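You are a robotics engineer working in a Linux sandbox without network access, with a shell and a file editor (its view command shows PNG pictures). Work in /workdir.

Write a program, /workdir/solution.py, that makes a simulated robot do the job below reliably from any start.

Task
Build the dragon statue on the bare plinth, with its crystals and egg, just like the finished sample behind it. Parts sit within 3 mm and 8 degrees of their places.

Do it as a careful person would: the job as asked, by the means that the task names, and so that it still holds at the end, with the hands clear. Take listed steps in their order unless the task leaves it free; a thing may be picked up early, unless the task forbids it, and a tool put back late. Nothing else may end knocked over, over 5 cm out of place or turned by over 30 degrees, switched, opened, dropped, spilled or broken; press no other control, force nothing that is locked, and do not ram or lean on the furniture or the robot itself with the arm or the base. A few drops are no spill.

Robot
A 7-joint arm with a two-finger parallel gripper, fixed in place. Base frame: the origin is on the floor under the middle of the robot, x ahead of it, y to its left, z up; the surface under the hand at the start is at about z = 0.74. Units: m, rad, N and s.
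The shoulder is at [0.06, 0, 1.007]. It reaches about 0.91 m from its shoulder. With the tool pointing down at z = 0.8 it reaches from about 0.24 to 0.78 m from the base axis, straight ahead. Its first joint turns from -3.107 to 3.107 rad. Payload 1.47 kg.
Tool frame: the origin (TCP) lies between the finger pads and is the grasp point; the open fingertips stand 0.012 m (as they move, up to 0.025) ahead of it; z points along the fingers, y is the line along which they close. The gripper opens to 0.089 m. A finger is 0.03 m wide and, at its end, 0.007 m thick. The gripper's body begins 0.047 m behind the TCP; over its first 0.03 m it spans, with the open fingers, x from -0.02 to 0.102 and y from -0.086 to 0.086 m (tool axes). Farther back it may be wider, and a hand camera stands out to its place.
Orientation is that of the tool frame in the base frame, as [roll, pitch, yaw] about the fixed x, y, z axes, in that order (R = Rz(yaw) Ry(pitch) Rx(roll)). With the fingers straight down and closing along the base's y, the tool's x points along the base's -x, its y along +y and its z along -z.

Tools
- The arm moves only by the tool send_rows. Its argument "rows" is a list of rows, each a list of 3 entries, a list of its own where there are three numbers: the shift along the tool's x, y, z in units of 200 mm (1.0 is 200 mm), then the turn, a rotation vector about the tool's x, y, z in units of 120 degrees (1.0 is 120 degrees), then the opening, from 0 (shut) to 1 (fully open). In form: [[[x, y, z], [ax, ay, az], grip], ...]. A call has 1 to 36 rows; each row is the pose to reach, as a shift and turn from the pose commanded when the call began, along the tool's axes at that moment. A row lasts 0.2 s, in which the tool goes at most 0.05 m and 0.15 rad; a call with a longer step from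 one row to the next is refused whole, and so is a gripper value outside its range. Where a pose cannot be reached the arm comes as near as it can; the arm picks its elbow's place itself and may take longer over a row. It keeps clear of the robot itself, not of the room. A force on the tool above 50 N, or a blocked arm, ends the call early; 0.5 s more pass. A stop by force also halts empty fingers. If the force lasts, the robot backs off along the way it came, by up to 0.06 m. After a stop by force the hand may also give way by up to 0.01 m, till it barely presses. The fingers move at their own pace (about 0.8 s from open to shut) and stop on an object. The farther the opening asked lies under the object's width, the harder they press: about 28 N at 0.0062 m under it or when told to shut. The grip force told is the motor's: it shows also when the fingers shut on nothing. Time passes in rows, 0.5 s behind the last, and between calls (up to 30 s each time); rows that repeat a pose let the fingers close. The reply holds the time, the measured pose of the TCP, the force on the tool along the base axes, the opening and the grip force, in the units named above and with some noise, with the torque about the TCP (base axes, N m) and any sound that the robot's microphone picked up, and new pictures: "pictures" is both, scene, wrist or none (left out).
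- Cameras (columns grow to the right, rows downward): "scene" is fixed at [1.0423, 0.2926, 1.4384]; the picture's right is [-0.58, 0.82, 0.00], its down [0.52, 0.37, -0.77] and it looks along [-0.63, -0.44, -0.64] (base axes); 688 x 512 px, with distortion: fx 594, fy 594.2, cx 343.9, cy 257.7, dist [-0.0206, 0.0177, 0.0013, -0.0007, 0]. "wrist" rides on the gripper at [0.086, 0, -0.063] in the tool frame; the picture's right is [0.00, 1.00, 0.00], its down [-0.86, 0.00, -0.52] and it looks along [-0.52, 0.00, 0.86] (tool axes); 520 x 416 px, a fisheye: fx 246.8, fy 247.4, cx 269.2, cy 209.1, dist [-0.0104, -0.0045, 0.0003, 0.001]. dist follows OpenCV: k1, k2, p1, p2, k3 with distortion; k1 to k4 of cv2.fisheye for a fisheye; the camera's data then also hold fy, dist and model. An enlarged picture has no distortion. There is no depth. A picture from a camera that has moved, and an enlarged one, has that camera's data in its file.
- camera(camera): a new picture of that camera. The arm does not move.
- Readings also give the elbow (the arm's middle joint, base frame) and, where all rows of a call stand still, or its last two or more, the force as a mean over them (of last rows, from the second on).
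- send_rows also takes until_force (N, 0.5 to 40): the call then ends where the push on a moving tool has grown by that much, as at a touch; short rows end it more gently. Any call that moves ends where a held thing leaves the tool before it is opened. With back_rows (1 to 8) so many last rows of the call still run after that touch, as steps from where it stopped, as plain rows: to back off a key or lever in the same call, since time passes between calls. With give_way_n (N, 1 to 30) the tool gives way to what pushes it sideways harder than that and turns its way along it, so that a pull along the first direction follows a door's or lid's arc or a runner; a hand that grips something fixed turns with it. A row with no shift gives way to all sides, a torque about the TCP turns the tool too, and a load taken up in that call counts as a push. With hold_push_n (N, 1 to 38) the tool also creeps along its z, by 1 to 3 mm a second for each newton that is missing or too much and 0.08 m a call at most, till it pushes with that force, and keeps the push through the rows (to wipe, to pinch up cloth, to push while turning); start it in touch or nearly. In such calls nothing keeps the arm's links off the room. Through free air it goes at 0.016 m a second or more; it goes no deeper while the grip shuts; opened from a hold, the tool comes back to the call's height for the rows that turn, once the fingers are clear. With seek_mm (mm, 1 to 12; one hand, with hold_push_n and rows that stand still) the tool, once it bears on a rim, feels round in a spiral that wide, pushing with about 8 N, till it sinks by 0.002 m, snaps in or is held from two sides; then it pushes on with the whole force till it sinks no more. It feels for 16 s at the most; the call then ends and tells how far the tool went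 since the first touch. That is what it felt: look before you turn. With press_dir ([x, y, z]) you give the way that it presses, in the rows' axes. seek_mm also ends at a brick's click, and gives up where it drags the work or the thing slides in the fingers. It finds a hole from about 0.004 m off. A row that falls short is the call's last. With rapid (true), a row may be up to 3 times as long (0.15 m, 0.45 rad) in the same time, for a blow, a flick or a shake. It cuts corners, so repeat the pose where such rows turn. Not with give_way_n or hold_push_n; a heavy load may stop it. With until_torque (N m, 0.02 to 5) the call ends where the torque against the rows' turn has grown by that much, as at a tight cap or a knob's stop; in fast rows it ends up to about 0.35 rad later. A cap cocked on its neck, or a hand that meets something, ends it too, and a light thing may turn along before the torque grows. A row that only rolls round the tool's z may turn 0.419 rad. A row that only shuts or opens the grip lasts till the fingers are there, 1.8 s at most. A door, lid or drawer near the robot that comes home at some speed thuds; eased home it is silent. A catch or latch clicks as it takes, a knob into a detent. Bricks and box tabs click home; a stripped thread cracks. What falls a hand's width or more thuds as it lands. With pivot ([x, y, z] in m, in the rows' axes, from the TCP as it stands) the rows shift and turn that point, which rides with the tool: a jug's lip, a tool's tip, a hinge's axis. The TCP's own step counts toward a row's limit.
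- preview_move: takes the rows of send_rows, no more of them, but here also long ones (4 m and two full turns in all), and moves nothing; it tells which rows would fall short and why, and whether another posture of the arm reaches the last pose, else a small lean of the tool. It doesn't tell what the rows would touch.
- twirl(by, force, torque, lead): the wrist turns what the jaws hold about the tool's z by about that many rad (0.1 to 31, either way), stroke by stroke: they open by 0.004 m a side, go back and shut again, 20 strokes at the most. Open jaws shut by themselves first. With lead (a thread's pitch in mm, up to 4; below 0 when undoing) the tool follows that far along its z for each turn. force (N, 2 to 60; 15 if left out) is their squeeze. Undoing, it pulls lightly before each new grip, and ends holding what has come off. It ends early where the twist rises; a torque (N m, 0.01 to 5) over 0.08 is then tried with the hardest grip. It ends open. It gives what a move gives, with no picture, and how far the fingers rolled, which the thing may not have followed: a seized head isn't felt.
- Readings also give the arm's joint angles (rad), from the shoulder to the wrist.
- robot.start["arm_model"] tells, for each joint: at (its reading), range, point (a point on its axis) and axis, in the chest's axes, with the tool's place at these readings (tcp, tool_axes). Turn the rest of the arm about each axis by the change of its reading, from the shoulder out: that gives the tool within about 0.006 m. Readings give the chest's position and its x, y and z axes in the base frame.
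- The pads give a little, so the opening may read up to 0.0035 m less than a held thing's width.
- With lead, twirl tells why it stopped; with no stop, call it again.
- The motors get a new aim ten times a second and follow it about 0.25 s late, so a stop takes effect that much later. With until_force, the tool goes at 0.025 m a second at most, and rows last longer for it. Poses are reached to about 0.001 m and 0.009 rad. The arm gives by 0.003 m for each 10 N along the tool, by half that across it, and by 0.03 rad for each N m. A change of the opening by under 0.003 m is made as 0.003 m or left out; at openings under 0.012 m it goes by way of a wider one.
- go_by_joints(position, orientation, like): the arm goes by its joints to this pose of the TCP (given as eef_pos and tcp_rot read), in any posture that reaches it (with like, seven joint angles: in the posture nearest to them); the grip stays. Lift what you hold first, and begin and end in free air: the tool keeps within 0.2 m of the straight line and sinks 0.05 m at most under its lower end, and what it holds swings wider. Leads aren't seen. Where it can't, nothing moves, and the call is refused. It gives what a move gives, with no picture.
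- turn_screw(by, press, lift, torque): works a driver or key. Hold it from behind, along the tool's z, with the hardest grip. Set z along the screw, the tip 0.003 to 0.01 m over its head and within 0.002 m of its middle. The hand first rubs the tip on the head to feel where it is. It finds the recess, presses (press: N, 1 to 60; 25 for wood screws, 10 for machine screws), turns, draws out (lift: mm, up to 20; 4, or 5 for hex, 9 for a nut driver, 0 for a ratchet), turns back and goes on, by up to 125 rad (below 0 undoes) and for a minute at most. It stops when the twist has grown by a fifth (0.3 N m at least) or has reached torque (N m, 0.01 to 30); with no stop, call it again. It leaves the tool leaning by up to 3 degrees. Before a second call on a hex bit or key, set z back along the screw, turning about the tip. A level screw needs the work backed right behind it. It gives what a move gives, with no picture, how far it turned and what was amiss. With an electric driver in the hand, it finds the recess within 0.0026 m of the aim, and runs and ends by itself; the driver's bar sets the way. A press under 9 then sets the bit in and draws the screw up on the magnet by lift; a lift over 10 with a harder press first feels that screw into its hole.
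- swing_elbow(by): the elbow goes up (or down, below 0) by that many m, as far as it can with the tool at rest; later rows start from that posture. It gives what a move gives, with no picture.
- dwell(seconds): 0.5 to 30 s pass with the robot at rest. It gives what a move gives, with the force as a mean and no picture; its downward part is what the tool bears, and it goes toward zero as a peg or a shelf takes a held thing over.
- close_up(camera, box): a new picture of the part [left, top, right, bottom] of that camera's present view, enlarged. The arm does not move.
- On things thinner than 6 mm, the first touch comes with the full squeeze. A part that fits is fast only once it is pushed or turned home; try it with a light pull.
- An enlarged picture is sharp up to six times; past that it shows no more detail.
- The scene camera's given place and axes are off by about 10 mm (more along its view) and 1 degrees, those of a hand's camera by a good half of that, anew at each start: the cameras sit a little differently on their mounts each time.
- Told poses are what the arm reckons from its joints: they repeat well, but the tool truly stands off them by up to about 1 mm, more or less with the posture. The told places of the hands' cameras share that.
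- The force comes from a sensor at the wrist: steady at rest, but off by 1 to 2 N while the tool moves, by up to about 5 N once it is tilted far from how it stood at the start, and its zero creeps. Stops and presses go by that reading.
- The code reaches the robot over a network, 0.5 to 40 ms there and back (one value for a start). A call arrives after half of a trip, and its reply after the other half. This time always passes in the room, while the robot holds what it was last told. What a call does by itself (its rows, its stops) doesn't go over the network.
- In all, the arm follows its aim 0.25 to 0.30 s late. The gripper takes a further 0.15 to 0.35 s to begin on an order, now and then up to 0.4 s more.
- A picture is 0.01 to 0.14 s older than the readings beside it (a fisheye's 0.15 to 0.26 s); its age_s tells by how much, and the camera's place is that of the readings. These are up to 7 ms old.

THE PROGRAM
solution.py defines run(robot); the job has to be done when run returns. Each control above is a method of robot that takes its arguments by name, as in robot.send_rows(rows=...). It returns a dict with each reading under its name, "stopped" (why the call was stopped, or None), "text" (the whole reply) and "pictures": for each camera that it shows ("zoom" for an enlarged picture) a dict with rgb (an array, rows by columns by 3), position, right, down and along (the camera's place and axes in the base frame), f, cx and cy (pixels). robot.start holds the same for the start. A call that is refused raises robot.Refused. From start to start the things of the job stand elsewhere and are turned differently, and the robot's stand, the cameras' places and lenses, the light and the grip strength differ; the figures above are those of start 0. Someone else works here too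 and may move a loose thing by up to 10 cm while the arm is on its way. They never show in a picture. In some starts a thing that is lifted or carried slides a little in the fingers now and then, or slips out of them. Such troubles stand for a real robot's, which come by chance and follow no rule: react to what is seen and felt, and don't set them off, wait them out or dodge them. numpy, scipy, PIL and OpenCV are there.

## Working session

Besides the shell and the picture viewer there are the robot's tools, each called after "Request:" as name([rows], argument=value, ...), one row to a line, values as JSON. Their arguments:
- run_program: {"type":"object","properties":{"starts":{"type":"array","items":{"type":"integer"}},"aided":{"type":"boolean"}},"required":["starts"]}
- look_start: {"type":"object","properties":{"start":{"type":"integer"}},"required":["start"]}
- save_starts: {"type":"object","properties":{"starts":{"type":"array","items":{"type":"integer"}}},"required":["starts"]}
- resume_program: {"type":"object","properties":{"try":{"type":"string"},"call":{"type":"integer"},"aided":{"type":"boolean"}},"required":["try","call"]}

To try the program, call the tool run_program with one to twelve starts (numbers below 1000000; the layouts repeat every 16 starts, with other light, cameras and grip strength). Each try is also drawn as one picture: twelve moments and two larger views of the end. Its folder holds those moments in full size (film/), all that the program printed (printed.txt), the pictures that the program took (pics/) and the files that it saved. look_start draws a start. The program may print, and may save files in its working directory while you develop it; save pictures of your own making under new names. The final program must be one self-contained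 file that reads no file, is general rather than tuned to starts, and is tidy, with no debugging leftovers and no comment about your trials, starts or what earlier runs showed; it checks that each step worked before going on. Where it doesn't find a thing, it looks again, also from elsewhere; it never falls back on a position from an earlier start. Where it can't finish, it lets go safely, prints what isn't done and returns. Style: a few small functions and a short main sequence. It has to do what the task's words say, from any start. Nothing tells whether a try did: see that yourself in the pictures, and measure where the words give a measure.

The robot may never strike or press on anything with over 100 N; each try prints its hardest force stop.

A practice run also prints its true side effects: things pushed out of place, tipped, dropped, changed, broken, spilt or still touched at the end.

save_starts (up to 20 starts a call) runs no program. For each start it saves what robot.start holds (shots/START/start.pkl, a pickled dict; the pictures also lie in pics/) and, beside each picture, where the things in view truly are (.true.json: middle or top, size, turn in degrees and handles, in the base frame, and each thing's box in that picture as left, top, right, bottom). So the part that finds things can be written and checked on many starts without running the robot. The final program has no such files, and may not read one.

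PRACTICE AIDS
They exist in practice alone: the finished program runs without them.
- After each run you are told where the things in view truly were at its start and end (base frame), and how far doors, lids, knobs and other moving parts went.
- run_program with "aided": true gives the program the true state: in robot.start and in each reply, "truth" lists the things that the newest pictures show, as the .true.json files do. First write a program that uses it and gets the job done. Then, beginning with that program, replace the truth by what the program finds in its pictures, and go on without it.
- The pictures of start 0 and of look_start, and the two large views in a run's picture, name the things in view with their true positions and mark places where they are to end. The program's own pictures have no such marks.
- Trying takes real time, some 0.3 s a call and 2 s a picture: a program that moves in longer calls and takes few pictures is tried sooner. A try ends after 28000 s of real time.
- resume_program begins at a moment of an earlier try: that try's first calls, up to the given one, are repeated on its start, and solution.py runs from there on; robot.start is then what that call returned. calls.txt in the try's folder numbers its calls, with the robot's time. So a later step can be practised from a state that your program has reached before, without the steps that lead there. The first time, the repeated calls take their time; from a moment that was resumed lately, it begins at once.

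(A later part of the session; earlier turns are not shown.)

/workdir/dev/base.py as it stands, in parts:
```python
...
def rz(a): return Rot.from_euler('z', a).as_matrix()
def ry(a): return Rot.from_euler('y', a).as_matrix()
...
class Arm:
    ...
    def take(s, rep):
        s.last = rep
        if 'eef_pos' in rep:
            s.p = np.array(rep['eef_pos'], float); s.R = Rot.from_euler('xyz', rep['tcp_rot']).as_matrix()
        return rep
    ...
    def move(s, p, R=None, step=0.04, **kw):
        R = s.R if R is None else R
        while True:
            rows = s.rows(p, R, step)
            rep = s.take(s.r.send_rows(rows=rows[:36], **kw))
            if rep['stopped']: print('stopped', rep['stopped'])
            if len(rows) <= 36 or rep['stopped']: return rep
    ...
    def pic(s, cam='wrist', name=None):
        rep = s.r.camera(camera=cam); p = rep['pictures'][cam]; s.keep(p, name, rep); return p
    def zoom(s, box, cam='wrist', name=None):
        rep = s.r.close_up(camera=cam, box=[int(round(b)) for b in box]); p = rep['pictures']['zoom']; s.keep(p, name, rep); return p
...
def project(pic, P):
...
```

View /workdir/v/a.png

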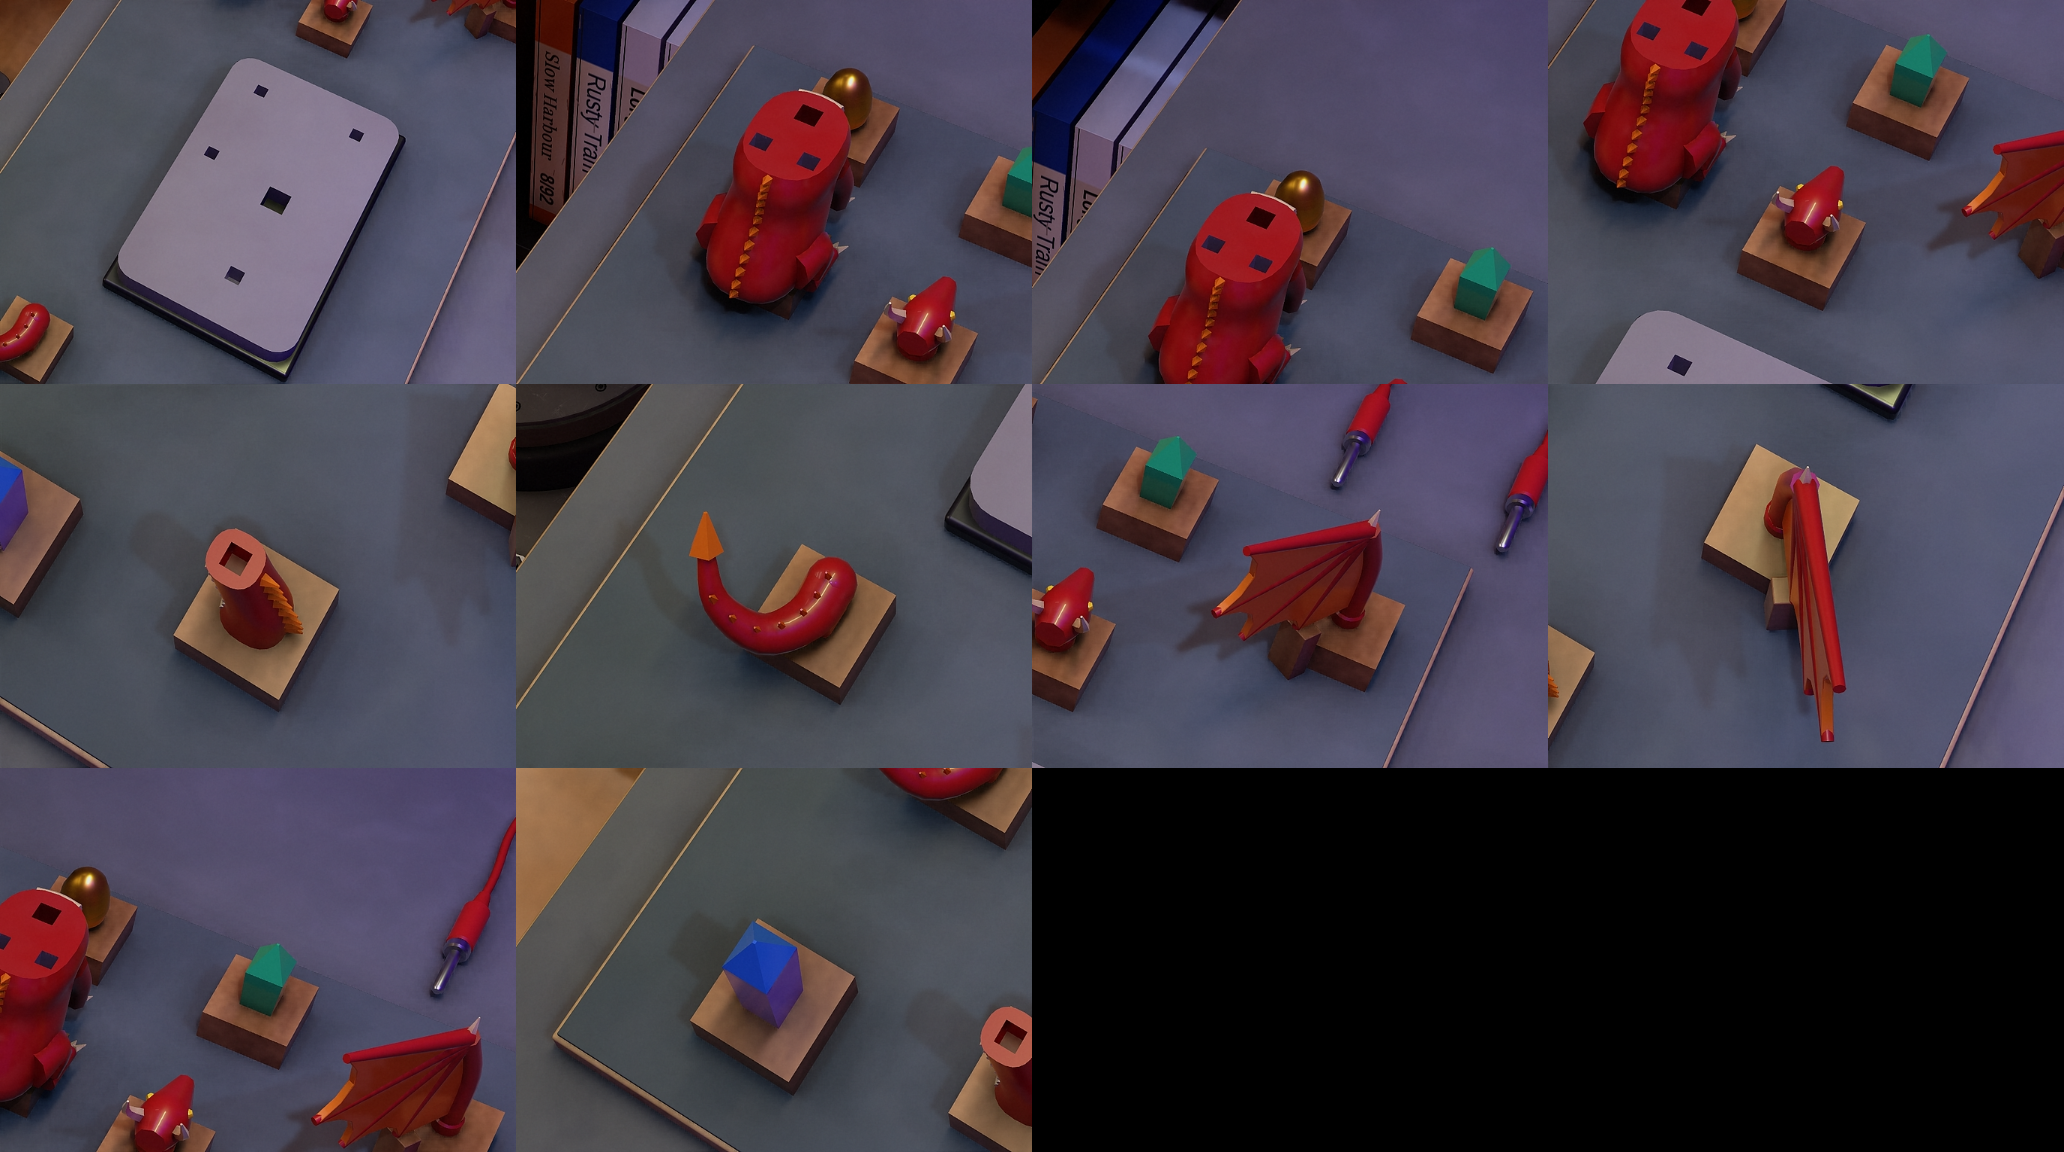

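View /workdir/runs/003_start1/film.png

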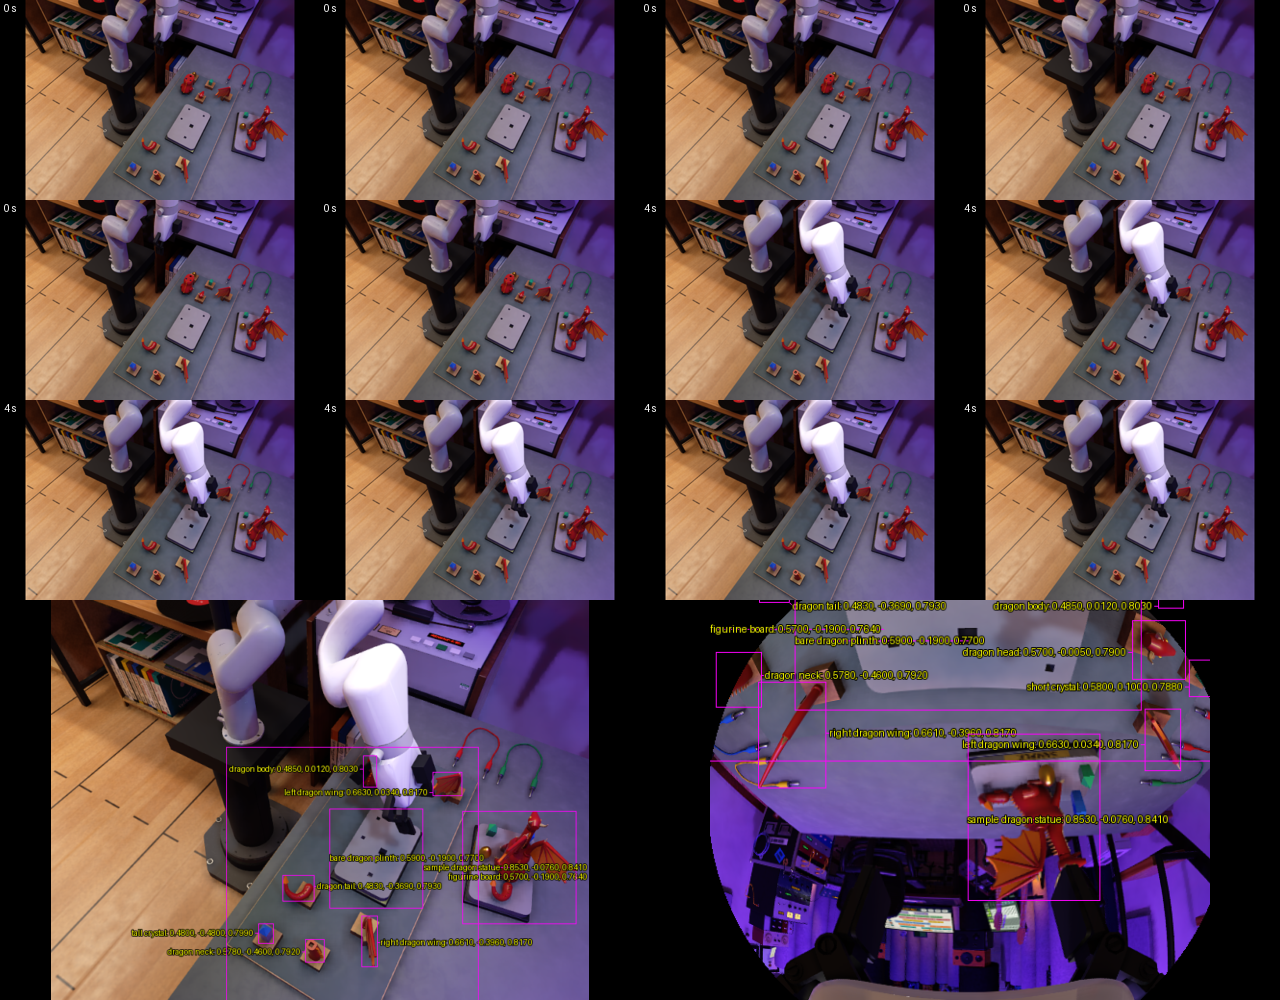

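```bash
cd /workdir; cat > dev/ex2.py <<'EOF'
def run(robot):
    a = Arm(robot)
    pos = np.round(robot.start['pictures']['scene']['position'][0], 2)
    sc = robot.start['pictures']['scene']
    key = {0.70: (595, 340), 0.14: (115, 225), 0.44: (85, 300), 0.94: (515, 425)}
    print(pos)
    u = key.get(float(pos), (470, 222))
    h = 100 if float(pos) in key else 72
    a.zoom([u[0]-h, u[1]-h, u[0]+h, u[1]+h], 'scene', 'sample')
    a.zoom([u[0]-h*.7, u[1]-h, u[0]+h*.7, u[1]], 'scene', 'sample_up')
    a.zoom([u[0]-h*.7, u[1]-h*.15, u[0]+h*.7, u[1]+h*.85], 'scene', 'sample_dn')
EOF
cat dev/base.py dev/ex2.py > solution.py
cat > dev/mont.py <<'EOF'
import cv2,numpy as np,pickle,glob,sys
out=sys.argv[1]; cols=int(sys.argv[2]); W=int(sys.argv[3])
ims=[]
for f in sys.argv[4:]:
    im=pickle.load(open(f,'rb'))['rgb'][:,:,::-1] if f.endswith('.pkl') else cv2.imread(f)
    if not ims: H=int(round(W*im.shape[0]/im.shape[1]))
    s=min(W/im.shape[1],H/im.shape[0]); im=cv2.resize(im,None,fx=s,fy=s,interpolation=cv2.INTER_AREA if s<1 else cv2.INTER_CUBIC)[:H,:W]
    c=np.zeros((H,W,3),np.uint8); c[:im.shape[0],:im.shape[1]]=im
    cv2.putText(c,'/'.join(f.split('/')[-3:]).replace('runs/','').replace('/pics','').rsplit('.',1)[0][-40:],(3,13),0,0.45,(0,255,255),1)
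    ims.append(c)
while len(ims)%cols: ims.append(ims[0]*0)
cv2.imwrite(out,np.vstack([np.hstack(ims[r:r+cols]) for r in range(0,len(ims),cols)]))
EOF
```

```text
(no output)
```

Request:
run_program(starts=[1,4,9])

```text
start 1: the program crashed; ended at 0 s after 1 calls; force stops 0; side effects: none; picture: runs/004_start1/film.png
truly, at the start (base frame, m): dragon body middle [0.485, 0.012, 0.803], turned -90.0 degrees; dragon tail middle [0.483, -0.369, 0.793], turned -90.0 degrees; tall crystal middle [0.48, -0.48, 0.799], turned -90.0 degrees; short crystal middle [0.58, 0.1, 0.788], turned -90.0 degrees; dragon egg middle [0.48, 0.105, 0.785], turned -90.0 degrees; right dragon wing middle [0.661, -0.396, 0.817], turned -90.0 degrees; left dragon wing middle [0.663, 0.034, 0.817], turned -90.0 degrees; dragon neck middle [0.578, -0.46, 0.792], turned 0.0 degrees; dragon head middle [0.57, -0.005, 0.79], turned -90.0 degrees; bare dragon plinth middle [0.59, -0.19, 0.77], turned -90.0 degrees; figurine board middle [0.57, -0.19, 0.764], turned -90.0 degrees
truly, at the end (base frame, m): dragon body middle [0.485, 0.012, 0.803], turned -90.0 degrees; dragon tail middle [0.483, -0.369, 0.793], turned -90.0 degrees; tall crystal middle [0.48, -0.48, 0.799], turned -90.0 degrees; short crystal middle [0.58, 0.1, 0.788], turned -90.0 degrees; dragon egg middle [0.48, 0.105, 0.785], turned -90.0 degrees; right dragon wing middle [0.661, -0.396, 0.817], turned -90.0 degrees; left dragon wing middle [0.663, 0.034, 0.817], turned -90.0 degrees; dragon neck middle [0.578, -0.46, 0.792], turned 0.0 degrees; dragon head middle [0.57, -0.005, 0.79], turned -90.0 degrees; bare dragon plinth middle [0.59, -0.19, 0.77], turned -90.0 degrees; figurine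 board middle [0.57, -0.19, 0.764], turned -90.0 degrees
0.7
Traceback (most recent call last):
  File "solution.py", line 58, in run
    a.zoom([u[0]-h, u[1]-h, u[0]+h, u[1]+h], 'scene', 'sample')
    ~~~~~~^^^^^^^^^^^^^^^^^^^^^^^^^^^^^^^^^^^^^^^^^^^^^^^^^^^^^
  File "solution.py", line 34, in zoom
    rep = s.r.close_up(camera=cam, box=[int(round(b)) for b in box]); p = rep['pictures']['zoom']; s.keep(p, name, rep); return p
Refused: 695 is not a number from 0 to 688

start 4: the program ran to its end; ended at 0 s after 3 calls; force stops 0; side effects: none; picture: runs/004_start4/film.png
truly, at the start (base frame, m): dragon body middle [0.435, 0.062, 0.803], turned -90.0 degrees; dragon tail middle [0.433, -0.319, 0.793], turned -90.0 degrees; tall crystal middle [0.43, -0.43, 0.799], turned -90.0 degrees; short crystal middle [0.53, 0.15, 0.788], turned -90.0 degrees; dragon egg middle [0.43, 0.155, 0.785], turned -90.0 degrees; right dragon wing middle [0.611, -0.346, 0.817], turned -90.0 degrees; left dragon wing middle [0.614, 0.084, 0.817], turned -90.0 degrees; dragon neck middle [0.528, -0.41, 0.792], turned 0.0 degrees; dragon head middle [0.52, 0.046, 0.79], turned -90.0 degrees; bare dragon plinth middle [0.54, -0.14, 0.77], turned -90.0 degrees; figurine board middle [0.52, -0.14, 0.764], turned -90.0 degrees
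truly, at the end (base frame, m): dragon body middle [0.435, 0.062, 0.803], turned -90.0 degrees; dragon tail middle [0.433, -0.319, 0.793], turned -90.0 degrees; tall crystal middle [0.43, -0.43, 0.799], turned -90.0 degrees; short crystal middle [0.53, 0.15, 0.788], turned -90.0 degrees; dragon egg middle [0.43, 0.155, 0.785], turned -90.0 degrees; right dragon wing middle [0.611, -0.346, 0.817], turned -90.0 degrees; left dragon wing middle [0.614, 0.084, 0.817], turned -90.0 degrees; dragon neck middle [0.528, -0.41, 0.792], turned 0.0 degrees; dragon head middle [0.52, 0.046, 0.79], turned -90.0 degrees; bare dragon plinth middle [0.54, -0.14, 0.77], turned -90.0 degrees; figurine board middle [0.52, -0.14, 0.764], turned -90.0 degrees
0.14

start 9: the program ran to its end; ended at 0 s after 3 calls; force stops 0; side effects: none; picture: runs/004_start9/film.png
truly, at the start (base frame, m): dragon body middle [0.585, 0.012, 0.803], turned -90.0 degrees; dragon tail middle [0.583, -0.369, 0.793], turned -90.0 degrees; tall crystal middle [0.58, -0.48, 0.799], turned -90.0 degrees; short crystal middle [0.68, 0.1, 0.788], turned -90.0 degrees; dragon egg middle [0.58, 0.105, 0.785], turned -90.0 degrees; right dragon wing middle [0.762, -0.396, 0.817], turned -90.0 degrees; left dragon wing middle [0.763, 0.034, 0.817], turned -90.0 degrees; dragon neck middle [0.678, -0.46, 0.792], turned 0.0 degrees; dragon head middle [0.67, -0.004, 0.79], turned -90.0 degrees
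truly, at the end (base frame, m): dragon body middle [0.585, 0.012, 0.803], turned -90.0 degrees; dragon tail middle [0.583, -0.369, 0.793], turned -90.0 degrees; tall crystal middle [0.58, -0.48, 0.799], turned -90.0 degrees; short crystal middle [0.68, 0.1, 0.788], turned -90.0 degrees; dragon egg middle [0.58, 0.105, 0.785], turned -90.0 degrees; right dragon wing middle [0.762, -0.396, 0.817], turned -90.0 degrees; left dragon wing middle [0.763, 0.034, 0.817], turned -90.0 degrees; dragon neck middle [0.678, -0.46, 0.792], turned 0.0 degrees; dragon head middle [0.67, -0.004, 0.79], turned -90.0 degrees
0.07
```

```bash
cd /workdir; python3 dev/mont.py v/a.png 3 688 runs/004_start4/sample*.pkl runs/004_start9/sample*.pkl
```

```text
(no output)
```

View /workdir/v/a.png

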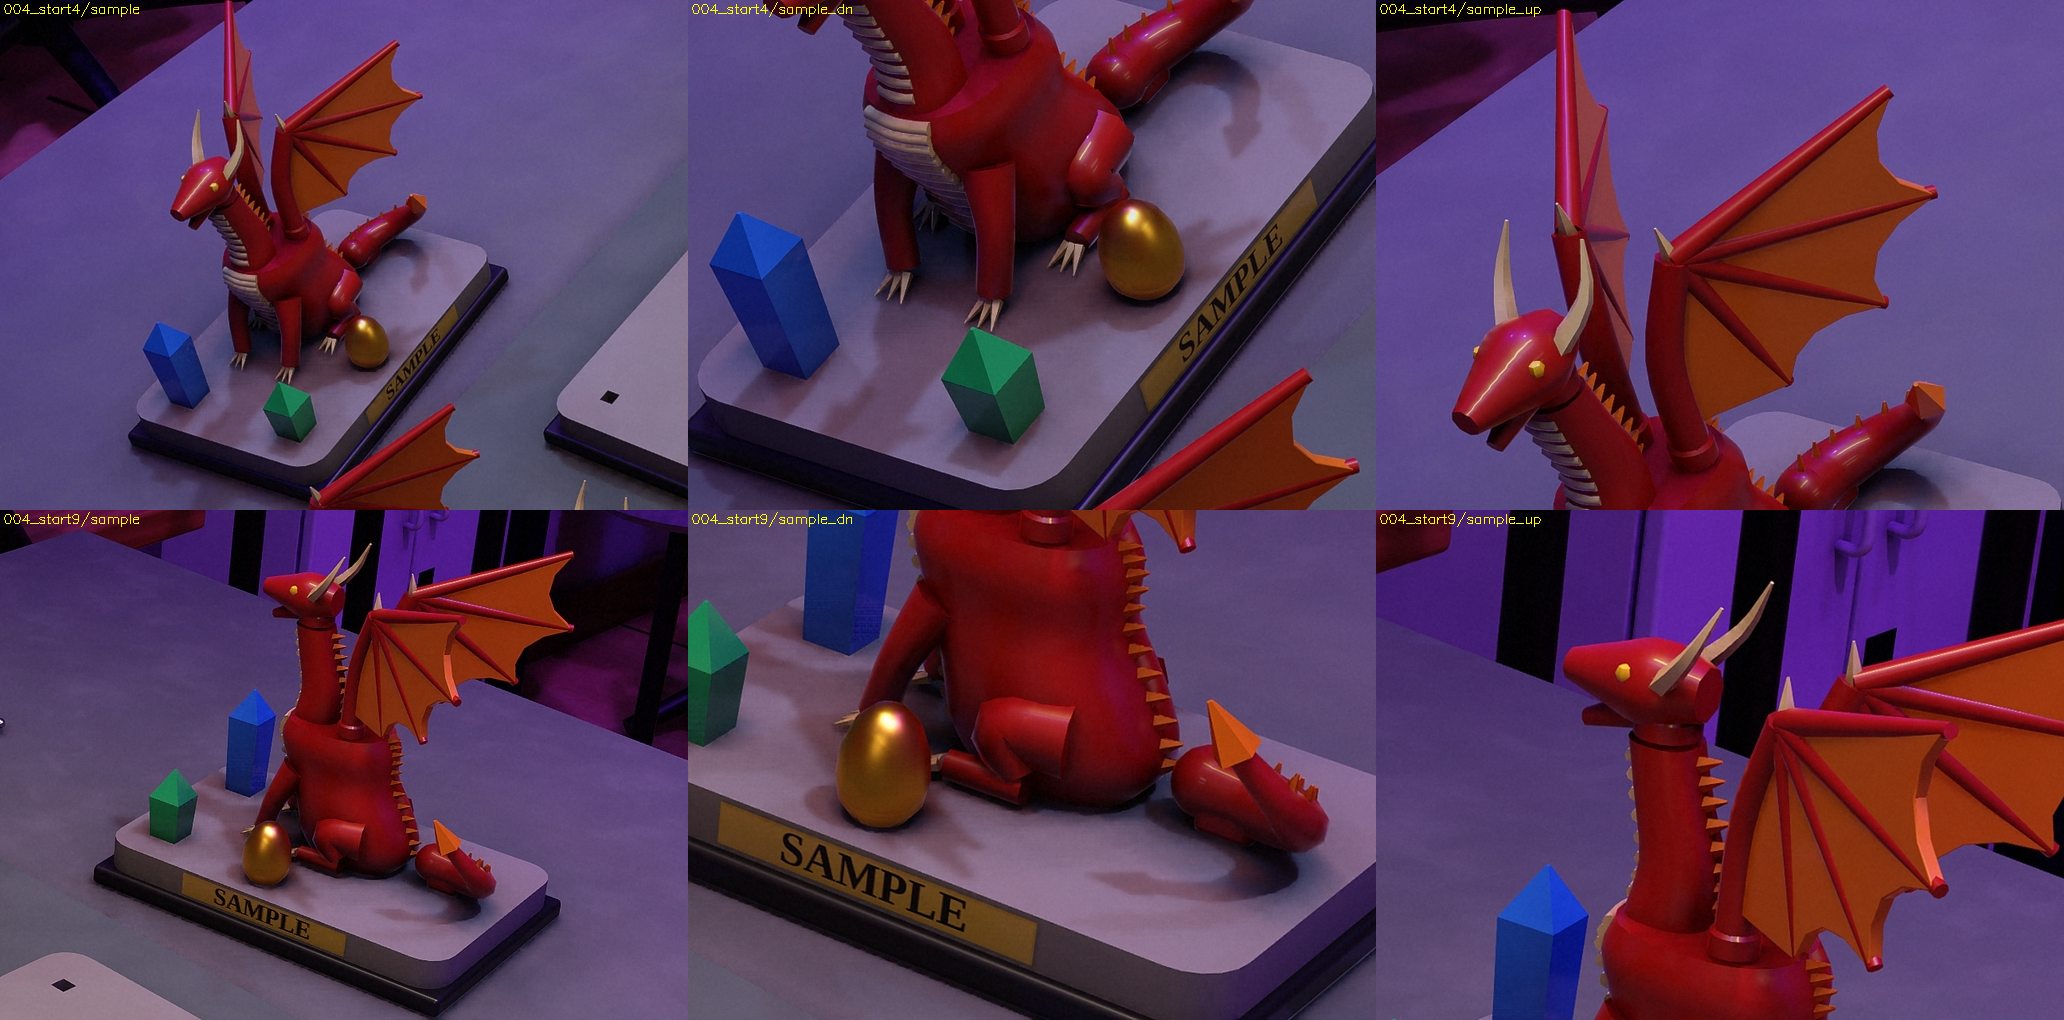

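```bash
cd /workdir; cat >> dev/base.py <<'EOF'

FLIP = np.diag([1.0, -1.0, -1.0])
CAM = np.array([0.086, 0, -0.063])
def ori(yaw, tilt=0.0): return rz(yaw) @ ry(-tilt) @ FLIP
def jump(a, p, yaw, tilt=0.0):
    az = np.arctan2(p[1], p[0] - 0.06)
    rep = a.take(a.r.go_by_joints(position=list(map(float, p)), orientation=list(Rot.from_matrix(ori(yaw, tilt)).as_euler('xyz')), like=[az, 0.2, 0, 1.7, 0, 1.24, float(np.clip(az - yaw, -3, 3))]))
    return rep
def wrist_cam(a):
    w = dict(a.r.start['pictures']['wrist']); R0 = Rot.from_euler('xyz', a.r.start['tcp_rot']).as_matrix()
    D = a.R @ R0.T
    w['position'] = a.p + D @ (w['position'] - a.r.start['eef_pos'])
    for k in ('right', 'down', 'along'): w[k] = D @ w[k]
    return w
def shoot(a, c, size, name, margin=6):
    P = np.array([[i, j, k] for i in (-.5, .5) for j in (-.5, .5) for k in (-.5, .5)]) * size + c
    u = project(wrist_cam(a), P); lo = np.maximum(u.min(0) - margin, 0); hi = np.minimum(u.max(0) + margin, [520, 416])
    return a.zoom([*lo, *hi], 'wrist', name)
def view(a, c, yaw, tilt, dist, off=0.35):
    R = ori(yaw, tilt); d = R @ np.array([-np.sin(off), 0, np.cos(off)])
    p = np.asarray(c) - dist * d - R @ CAM
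    rep = a.move(p, R)
    a.take(a.r.dwell(seconds=0.5))
    return rep
EOF
cat > dev/ex3.py <<'EOF'
def run(robot):
    a = Arm(robot)
    T = {t['name']: t for t in robot.start['truth']}
    P = np.array(T['dragon body']['centre']) - [-.105, .202, .033]; P[2] = 0.784
    print(jump(a, [P[0] - 0.1, P[1], 1.0], 0.0)['text'])
    a.pic('wrist', 'w0')
    k = 0
    for yaw, tilt, dist, off in [(0, 0, .24, .3), (0, 0.4, .24, .4), (-0.8, 0, .24, .5), (-1.57, 0.3, .24, .3), (-2.4, 0, .24, .3), (-1.57, 0, .3, .5), (-0.3, 0.2, .2, .3), (0.8, 0, .24, .1), (1.57, 0.3, .24, .5), (2.4, 0, .24, .3), (1.57, 0, .2, .3)]:
        rep = view(a, P, yaw, tilt, dist, off); print(k, rep['joint angles'], rep['eef_pos'], rep['elbow'])
        shoot(a, P, [.13, .2, 0], 'pl_%02d' % k); k += 1
        if k in (1, 4, 9): a.pic('wrist', 'plw_%02d' % (k - 1))
    a.move([P[0] - 0.05, P[1], 0.98], ori(0))
    for n in ['dragon body', 'dragon head', 'dragon egg', 'short crystal', 'left dragon wing', 'right dragon wing', 'dragon neck', 'tall crystal', 'dragon tail']:
        t = T[n]; c = np.array(t['centre']); s = np.array(t['size'])[[1, 0, 2]]; s = np.maximum(s, 0.055); c0 = c.copy()
        az = np.arctan2(c[1], c[0] - 0.06)
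        for k, (dy, tilt, off) in enumerate([(0, 0.3, 0.3), (-0.8, 0, 0.62), (-1.57, 0, .62), (-2.4, 0, .62), (-1.57, 0.3, .3), (0, 0, .62), (0.8, 0, .62), (1.57, 0, .62), (2.4, 0, .62)]):
            R = ori(dy, tilt); d = R @ np.array([-np.sin(off), 0, np.cos(off)])
            zt = 0.915 if n != 'left dragon wing' else 0.94
            dist = (zt + (R @ CAM)[2] - c[2]) / -d[2]
            rep = view(a, c, dy, tilt, dist, off); print(n, k, rep['joint angles'], rep['eef_pos'])
            shoot(a, c, s, n.replace('dragon', '').replace(' ', '') + '_%d' % k)
        a.move(a.p + [0, 0, 0.02], ori(1.2)); a.move(a.p, ori(0))
EOF
cat dev/base.py dev/ex3.py > solution.py
```

```text
(no output)
```

Request:
run_program(starts=[4], aided=true)

```text
start 4: the program ran to its end; ended at 329 s after 300 calls; force stops 0; side effects: none; picture: runs/005_start4/film.png
truly, at the start (base frame, m): dragon body middle [0.435, 0.062, 0.803], turned -90.0 degrees; dragon tail middle [0.433, -0.319, 0.793], turned -90.0 degrees; tall crystal middle [0.43, -0.43, 0.799], turned -90.0 degrees; short crystal middle [0.53, 0.15, 0.788], turned -90.0 degrees; dragon egg middle [0.43, 0.155, 0.785], turned -90.0 degrees; right dragon wing middle [0.611, -0.346, 0.817], turned -90.0 degrees; left dragon wing middle [0.614, 0.084, 0.817], turned -90.0 degrees; dragon neck middle [0.528, -0.41, 0.792], turned 0.0 degrees; dragon head middle [0.52, 0.046, 0.79], turned -90.0 degrees; bare dragon plinth middle [0.54, -0.14, 0.77], turned -90.0 degrees; figurine board middle [0.52, -0.14, 0.764], turned -90.0 degrees
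truly, at the end (base frame, m): dragon body middle [0.435, 0.062, 0.803], turned -90.0 degrees; dragon tail middle [0.433, -0.319, 0.793], turned -90.0 degrees; tall crystal middle [0.43, -0.43, 0.799], turned -90.0 degrees; short crystal middle [0.53, 0.15, 0.788], turned -90.0 degrees; dragon egg middle [0.43, 0.155, 0.785], turned -90.0 degrees; right dragon wing middle [0.611, -0.346, 0.817], turned -90.0 degrees; left dragon wing middle [0.614, 0.084, 0.817], turned -90.0 degrees; dragon neck middle [0.528, -0.41, 0.792], turned 0.0 degrees; dragon head middle [0.52, 0.046, 0.79], turned -90.0 degrees; bare dragon plinth middle [0.54, -0.14, 0.77], turned -90.0 degrees; figurine board middle [0.52, -0.14, 0.764], turned -90.0 degrees; blue patch plug middle [0.602, -0.544, 0.747], turned 0.0 degrees; blue patch plug middle [0.688, -0.544, 0.747], turned 0.0 degrees
 -0.323, 0.9155]
dragon neck 0 [-2.941, -0.733, 1.805, 1.84, 1.084, 1.178, -1.504] [0.4649, -0.4094, 0.9156]
dragon neck 1 [-3.058, -1.197, 1.578, 1.44, 1.307, 1.56, -0.881] [0.5222, -0.4295, 0.9148]
dragon neck 2 [-3.06, -1.218, 1.557, 1.435, 1.33, 1.576, -0.857] [0.5229, -0.4303, 0.9153]
dragon neck 3 [-3.061, -1.216, 1.559, 1.424, 1.271, 1.574, -0.084] [0.5121, -0.4335, 0.9154]
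dragon neck 4 [-2.623, -1.386, 1.401, 1.765, 1.271, 1.41, 0.293] [0.528, -0.3466, 0.915]
dragon neck 5 [-3.06, -1.239, 1.578, 1.271, 1.267, 1.609, -0.958] [0.5674, -0.4001, 0.9143]
dragon neck 6 [-3.012, -1.171, 1.635, 1.314, 1.171, 1.611, -1.986] [0.5608, -0.376, 0.9154]
dragon neck 7 [-2.897, -1.096, 1.639, 1.511, 1.093, 1.536, -2.81] [0.528, -0.3626, 0.9152]
dragon neck 8 [-3.058, -0.641, 2.143, 1.614, 0.559, 1.201, -3.058] [0.5098, -0.3681, 0.9164]
tall crystal 0 [-2.965, -0.614, 1.721, 2.005, 1.014, 1.148, -1.682] [0.3667, -0.4295, 0.9137]
tall crystal 1 [-3.061, -1.136, 1.567, 1.609, 1.211, 1.534, -0.937] [0.4359, -0.4516, 0.9145]
tall crystal 2 [-3.06, -1.14, 1.564, 1.607, 1.213, 1.534, -0.874] [0.4369, -0.4518, 0.9153]
tall crystal 3 [-3.063, -1.133, 1.56, 1.625, 1.152, 1.529, 0.22] [0.4142, -0.4552, 0.9157]
tall crystal 4 [-2.541, -1.271, 1.408, 2.053, 1.199, 1.269, 0.103] [0.4298, -0.3661, 0.9146]
tall crystal 5 [-3.061, -1.061, 1.682, 1.497, 1.054, 1.508, -1.372] [0.4718, -0.4299, 0.9155]
tall crystal 6 [-2.941, -0.949, 1.71, 1.651, 0.953, 1.415, -2.159] [0.4597, -0.3997, 0.9145]
tall crystal 7 [-2.857, -0.805, 1.73, 1.806, 0.833, 1.29, -2.925] [0.4305, -0.3874, 0.9149]
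tall crystal 8 [-3.067, -0.442, 2.103, 1.864, 0.428, 1.08, -3.063] [0.4166, -0.3932, 0.9153]
dragon tail 0 [-2.279, -0.527, 1.285, 2.346, 0.939, 1.011, -1.541] [0.3702, -0.3179, 0.9149]
dragon tail 1 [-2.772, -0.841, 1.707, 1.787, 0.864, 1.33, -0.478] [0.4652, -0.3524, 0.9157]
dragon tail 2 [-2.761, -0.942, 1.59, 1.847, 0.965, 1.396, 0.169] [0.433, -0.3649, 0.9155]
dragon tail 3 [-2.67, -1.054, 1.45, 1.983, 1.052, 1.463, 0.888] [0.3986, -0.3502, 0.9144]
dragon tail 4 [-2.136, -1.164, 1.356, 2.269, 1.033, 1.185, 0.307] [0.432, -0.2553, 0.9158]
dragon tail 5 [-2.677, -0.731, 1.752, 1.852, 0.768, 1.243, -1.171] [0.479, -0.3186, 0.9146]
dragon tail 6 [-2.536, -0.531, 1.759, 1.995, 0.581, 1.114, -1.834] [0.4652, -0.2853, 0.9149]
dragon tail 7 [-2.367, -0.281, 1.663, 2.149, 0.34, 0.99, -2.464] [0.433, -0.2734, 0.9145]
dragon tail 8 [-2.313, 0.283, 1.67, 2.211, -0.333, 0.983, -2.848] [0.3992, -0.2876, 0.9151]
```

```bash
cd /workdir; head -70 runs/005_start4/printed.txt; python3 dev/mont.py v/a.png 5 400 runs/005_start4/w0.pkl runs/005_start4/pl*.pkl
```

```text
t: 3.9
eef_pos: [0.4397, -0.1404, 1.0003]
tcp_rot: [3.136, 0.002, 0.002]
ft_force: [0.0, -0.5, -0.1]
ft_torque: [0.06, -0.01, 0.0]
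opening: 0.0888
gripper_force: 0.0
joint angles: [-0.304, -0.236, -0.042, 2.192, -0.016, 1.185, -0.34]
elbow: [0.043, 0.0029, 1.3038]
chest position: [-0.0, 0.0001, 1.007]
chest axes: [[1.0, 0.0, 0.0], [0.0, 1.0, 0.0], [0.0, 0.0, 1.0]]
0 [-0.274, 0.073, -0.021, 2.004, 0.01, 1.066, -0.298] [0.5264, -0.1396, 0.9499] [0.131, -0.021, 1.2953]
1 [-0.262, -0.248, -0.087, 2.541, 0.237, 0.482, -0.541] [0.4848, -0.14, 0.9328] [0.039, 0.001, 1.3039]
2 [-0.321, 0.211, 0.01, 1.883, -0.005, 1.044, 0.499] [0.5595, -0.1613, 0.9319] [0.1669, -0.035, 1.2831]
3 [-0.087, 0.072, 0.051, 2.061, -0.349, 1.021, 1.719] [0.5404, -0.0765, 0.9392] [0.133, -0.0041, 1.2952]
4 [-0.194, 0.145, -0.063, 1.913, 0.0, 1.084, 2.143] [0.5522, -0.1297, 0.951] [0.1521, -0.021, 1.2889]
5 [-0.321, 0.155, -0.079, 1.803, 0.017, 1.187, 1.168] [0.5394, -0.1981, 0.9833] [0.151, -0.035, 1.288]
6 [-0.246, -0.115, -0.035, 2.423, -0.012, 0.632, 0.026] [0.4902, -0.125, 0.9048] [0.077, -0.006, 1.3041]
7 [-0.257, 0.024, -0.147, 2.033, 0.005, 1.086, -1.206] [0.4968, -0.185, 0.9601] [0.1151, -0.0221, 1.299]
8 [-0.417, 0.239, -0.016, 1.84, 0.298, 1.208, -2.129] [0.5404, -0.1566, 0.933] [0.1699, -0.05, 1.2791]
9 [-0.354, 0.157, 0.063, 1.901, -0.01, 1.086, -2.695] [0.5503, -0.1495, 0.95] [0.1531, -0.031, 1.288]
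10 [-0.319, 0.183, -0.014, 1.981, 0.003, 0.979, -1.908] [0.5398, -0.1662, 0.9116] [0.1589, -0.034, 1.2861]
dragon body 0 [-0.003, -0.721, 0.262, 2.887, 0.173, 0.675, 0.105] [0.3721, 0.0627, 0.9149]
dragon body 1 [-0.33, -0.169, 0.403, 2.365, 0.08, 0.934, 0.824] [0.4626, 0.0342, 0.9157]
dragon body 2 [-0.4, -0.276, 0.443, 2.457, 0.148, 0.937, 1.517] [0.4351, 0.023, 0.9146]
dragon body 3 [-0.508, -0.415, 0.585, 2.536, 0.267, 0.976, 2.288] [0.4063, 0.0359, 0.9155]
dragon body 4 [-0.414, -0.136, 0.853, 2.295, -0.194, 1.066, 2.098] [0.4351, 0.1256, 0.915]
dragon body 5 [-0.284, -0.115, 0.426, 2.313, 0.058, 0.935, 0.105] [0.4738, 0.0621, 0.9149]
dragon body 6 [-0.187, -0.136, 0.396, 2.335, 0.066, 0.935, -0.637] [0.4624, 0.0898, 0.9151]
dragon body 7 [-0.082, -0.218, 0.335, 2.417, 0.087, 0.932, -1.377] [0.4349, 0.1007, 0.9149]
dragon body 8 [-0.007, -0.33, 0.248, 2.522, 0.098, 0.939, -2.231] [0.4057, 0.0885, 0.9154]
dragon head 0 [-0.414, -0.408, 0.56, 2.644, 0.332, 0.569, -0.115] [0.4575, 0.0466, 0.9158]
dragon head 1 [-0.654, 0.173, 0.712, 2.037, -0.141, 0.977, 0.93] [0.5533, 0.0123, 0.9144]
dragon head 2 [-0.635, 0.033, 0.634, 2.169, -0.023, 0.944, 1.585] [0.5198, -0.0023, 0.9146]
dragon head 3 [-0.614, -0.108, 0.634, 2.292, 0.082, 0.941, 2.365] [0.4839, 0.0138, 0.9158]
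dragon head 4 [-0.468, 0.223, 0.88, 2.007, -0.483, 1.168, 2.213] [0.5203, 0.1102, 0.9147]
dragon head 5 [-0.881, 0.351, 1.068, 1.96, -0.36, 1.033, 0.342] [0.5681, 0.0467, 0.915]
dragon head 6 [-0.963, 0.414, 1.248, 1.988, -0.454, 1.061, -0.312] [0.5538, 0.0812, 0.9155]
dragon head 7 [-1.176, 0.492, 1.515, 2.1, -0.562, 1.084, -0.953] [0.5198, 0.0942, 0.9147]
dragon head 8 [-1.381, 0.702, 1.749, 2.222, -0.754, 1.183, -1.644] [0.4842, 0.0786, 0.9155]
dragon egg 0 [-2.046, 0.642, 2.578, 2.758, -0.709, 0.806, 1.049] [0.3663, 0.1545, 0.9143]
dragon egg 1 [-1.962, 0.141, 2.265, 2.295, -0.134, 0.941, 1.187] [0.4666, 0.1183, 0.9155]
dragon egg 2 [-2.112, 0.302, 2.414, 2.431, -0.248, 0.951, 2.04] [0.429, 0.1027, 0.9147]
dragon egg 3 [-2.265, 0.375, 2.634, 2.525, -0.215, 0.96, 2.932] [0.3926, 0.1206, 0.9153]
dragon egg 4 [-1.984, -0.073, 2.627, 2.108, -0.22, 1.166, 2.32] [0.429, 0.2185, 0.9147]
dragon egg 5 [-1.943, 0.012, 2.295, 2.21, -0.009, 0.934, 0.36] [0.4823, 0.1549, 0.9146]
dragon egg 6 [-1.815, 0.012, 2.26, 2.206, -0.014, 0.942, -0.346] [0.4658, 0.1918, 0.915]
dragon egg 7 [-1.763, 0.134, 2.293, 2.293, -0.127, 0.941, -0.967] [0.4298, 0.2067, 0.9155]
dragon egg 8 [-1.681, 0.36, 2.246, 2.423, -0.34, 0.981, -1.607] [0.3925, 0.1899, 0.9148]
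short crystal 0 [-2.175, 0.257, 2.562, 2.512, -0.435, 0.616, 0.714] [0.4656, 0.1495, 0.9146]
short crystal 1 [-2.3, -0.262, 2.475, 1.932, 0.187, 1.009, 0.887] [0.5655, 0.1148, 0.9149]
short crystal 2 [-2.159, -0.126, 2.346, 2.091, 0.11, 0.96, 1.702] [0.5296, 0.1002, 0.9149]
short crystal 3 [-1.979, 0.016, 2.244, 2.208, -0.017, 0.941, 2.683] [0.4936, 0.1168, 0.9154]
short crystal 4 [-1.974, -0.405, 2.409, 1.785, 0.0, 1.189, 2.025] [0.5294, 0.2134, 0.9149]
short crystal 5 [-2.365, -0.325, 2.587, 1.834, 0.201, 1.035, 0.14] [0.5797, 0.1504, 0.9149]
short crystal 6 [-2.335, -0.307, 2.637, 1.847, 0.175, 1.028, -0.572] [0.5651, 0.1856, 0.9146]
short crystal 7 [-2.231, -0.22, 2.601, 1.957, 0.126, 1.005, -1.264] [0.5297, 0.2004, 0.9155]
short crystal 8 [-2.18, -0.068, 2.573, 2.129, 0.04, 0.953, -2.025] [0.4928, 0.1831, 0.9148]
left dragon wing 0 [-2.087, 0.091, 2.285, 2.285, -0.22, 0.632, 0.344] [0.5503, 0.0843, 0.9406]
left dragon wing 1 [-2.409, -0.576, 2.288, 1.539, 0.454, 1.236, 0.609] [0.6472, 0.0511, 0.9391]
left dragon wing 2 [-2.222, -0.515, 2.1, 1.712, 0.476, 1.19, 1.321] [0.6139, 0.0374, 0.94]
left dragon wing 3 [-1.944, -0.529, 1.847, 1.852, 0.548, 1.187, 2.124] [0.5796, 0.0525, 0.9405]
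left dragon wing 4 [-2.026, -0.707, 2.1, 1.51, 0.309, 1.304, 1.658] [0.6143, 0.1471, 0.9391]
left dragon wing 5 [-2.51, -0.581, 2.47, 1.445, 0.375, 1.244, -0.082] [0.6611, 0.085, 0.9405]
left dragon wing 6 [-2.478, -0.531, 2.536, 1.497, 0.307, 1.213, -0.796] [0.6463, 0.1183, 0.9396]
left dragon wing 7 [-2.443, -0.407, 2.585, 1.655, 0.232, 1.148, -1.489] [0.6142, 0.1311, 0.9397]
left dragon wing 8 [-2.388, -0.265, 2.552, 1.838, 0.168, 1.086, -2.302] [0.5785, 0.1158, 0.9401]
right dragon wing 0 [-2.906, -0.583, 2.053, 1.808, 0.888, 0.984, -1.215] [0.5476, -0.3448, 0.9163]
right dragon wing 1 [-3.061, -1.237, 1.616, 1.138, 1.279, 1.625, -0.391] [0.617, -0.3637, 0.9154]
right dragon wing 2 [-3.06, -1.239, 1.613, 1.141, 1.281, 1.625, -0.356] [0.6167, -0.3635, 0.9154]
```

View /workdir/v/a.png

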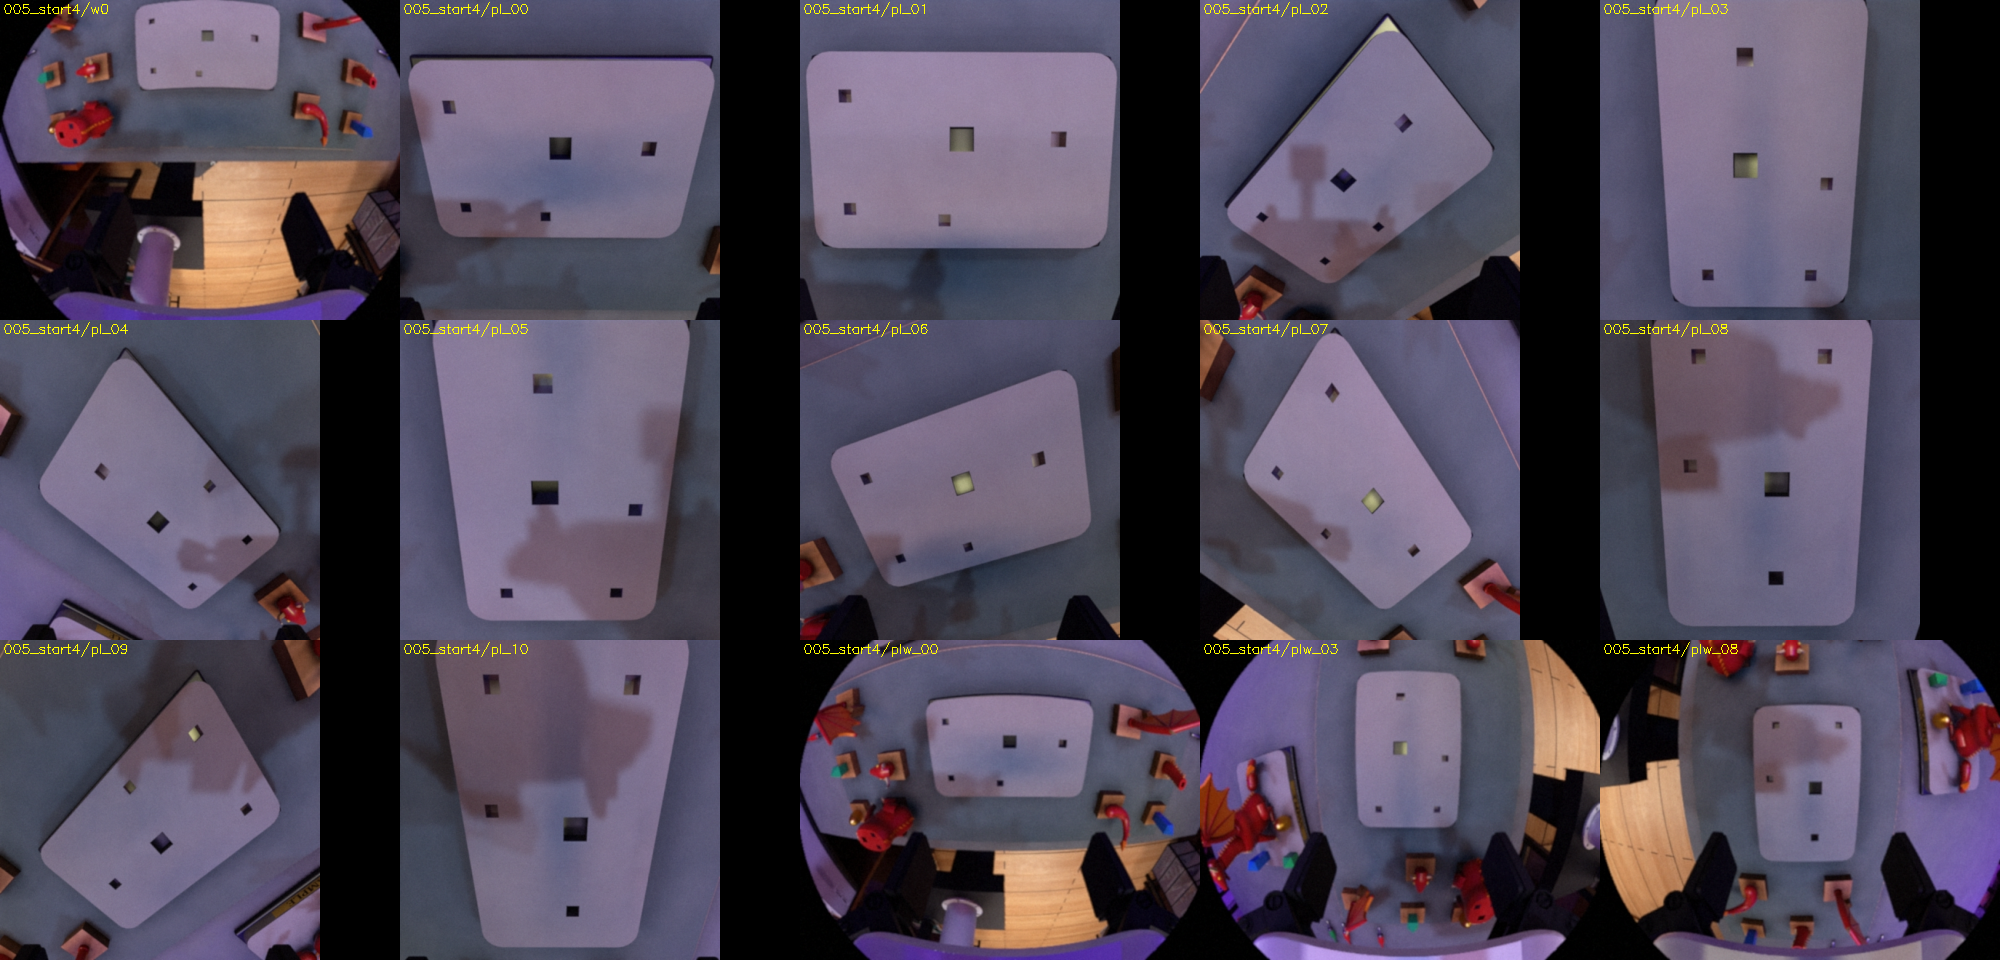

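```bash
cd /workdir; R=runs/005_start4; python3 dev/mont.py v/a.png 5 400 $R/body_?.pkl $R/egg_0.pkl $R/head_?.pkl $R/egg_2.pkl;  python3 dev/mont.py v/b.png 5 400 $R/leftwing_?.pkl $R/shortcrystal_0.pkl $R/rightwing_{0,1,4,5,6,7,8}.pkl $R/shortcrystal_2.pkl $R/tallcrystal_{0,7}.pkl;  python3 dev/mont.py v/c.png 5 400 $R/tail_?.pkl $R/neck_{0,1,4,6,7,8}.pkl
```

```text
(no output)
```

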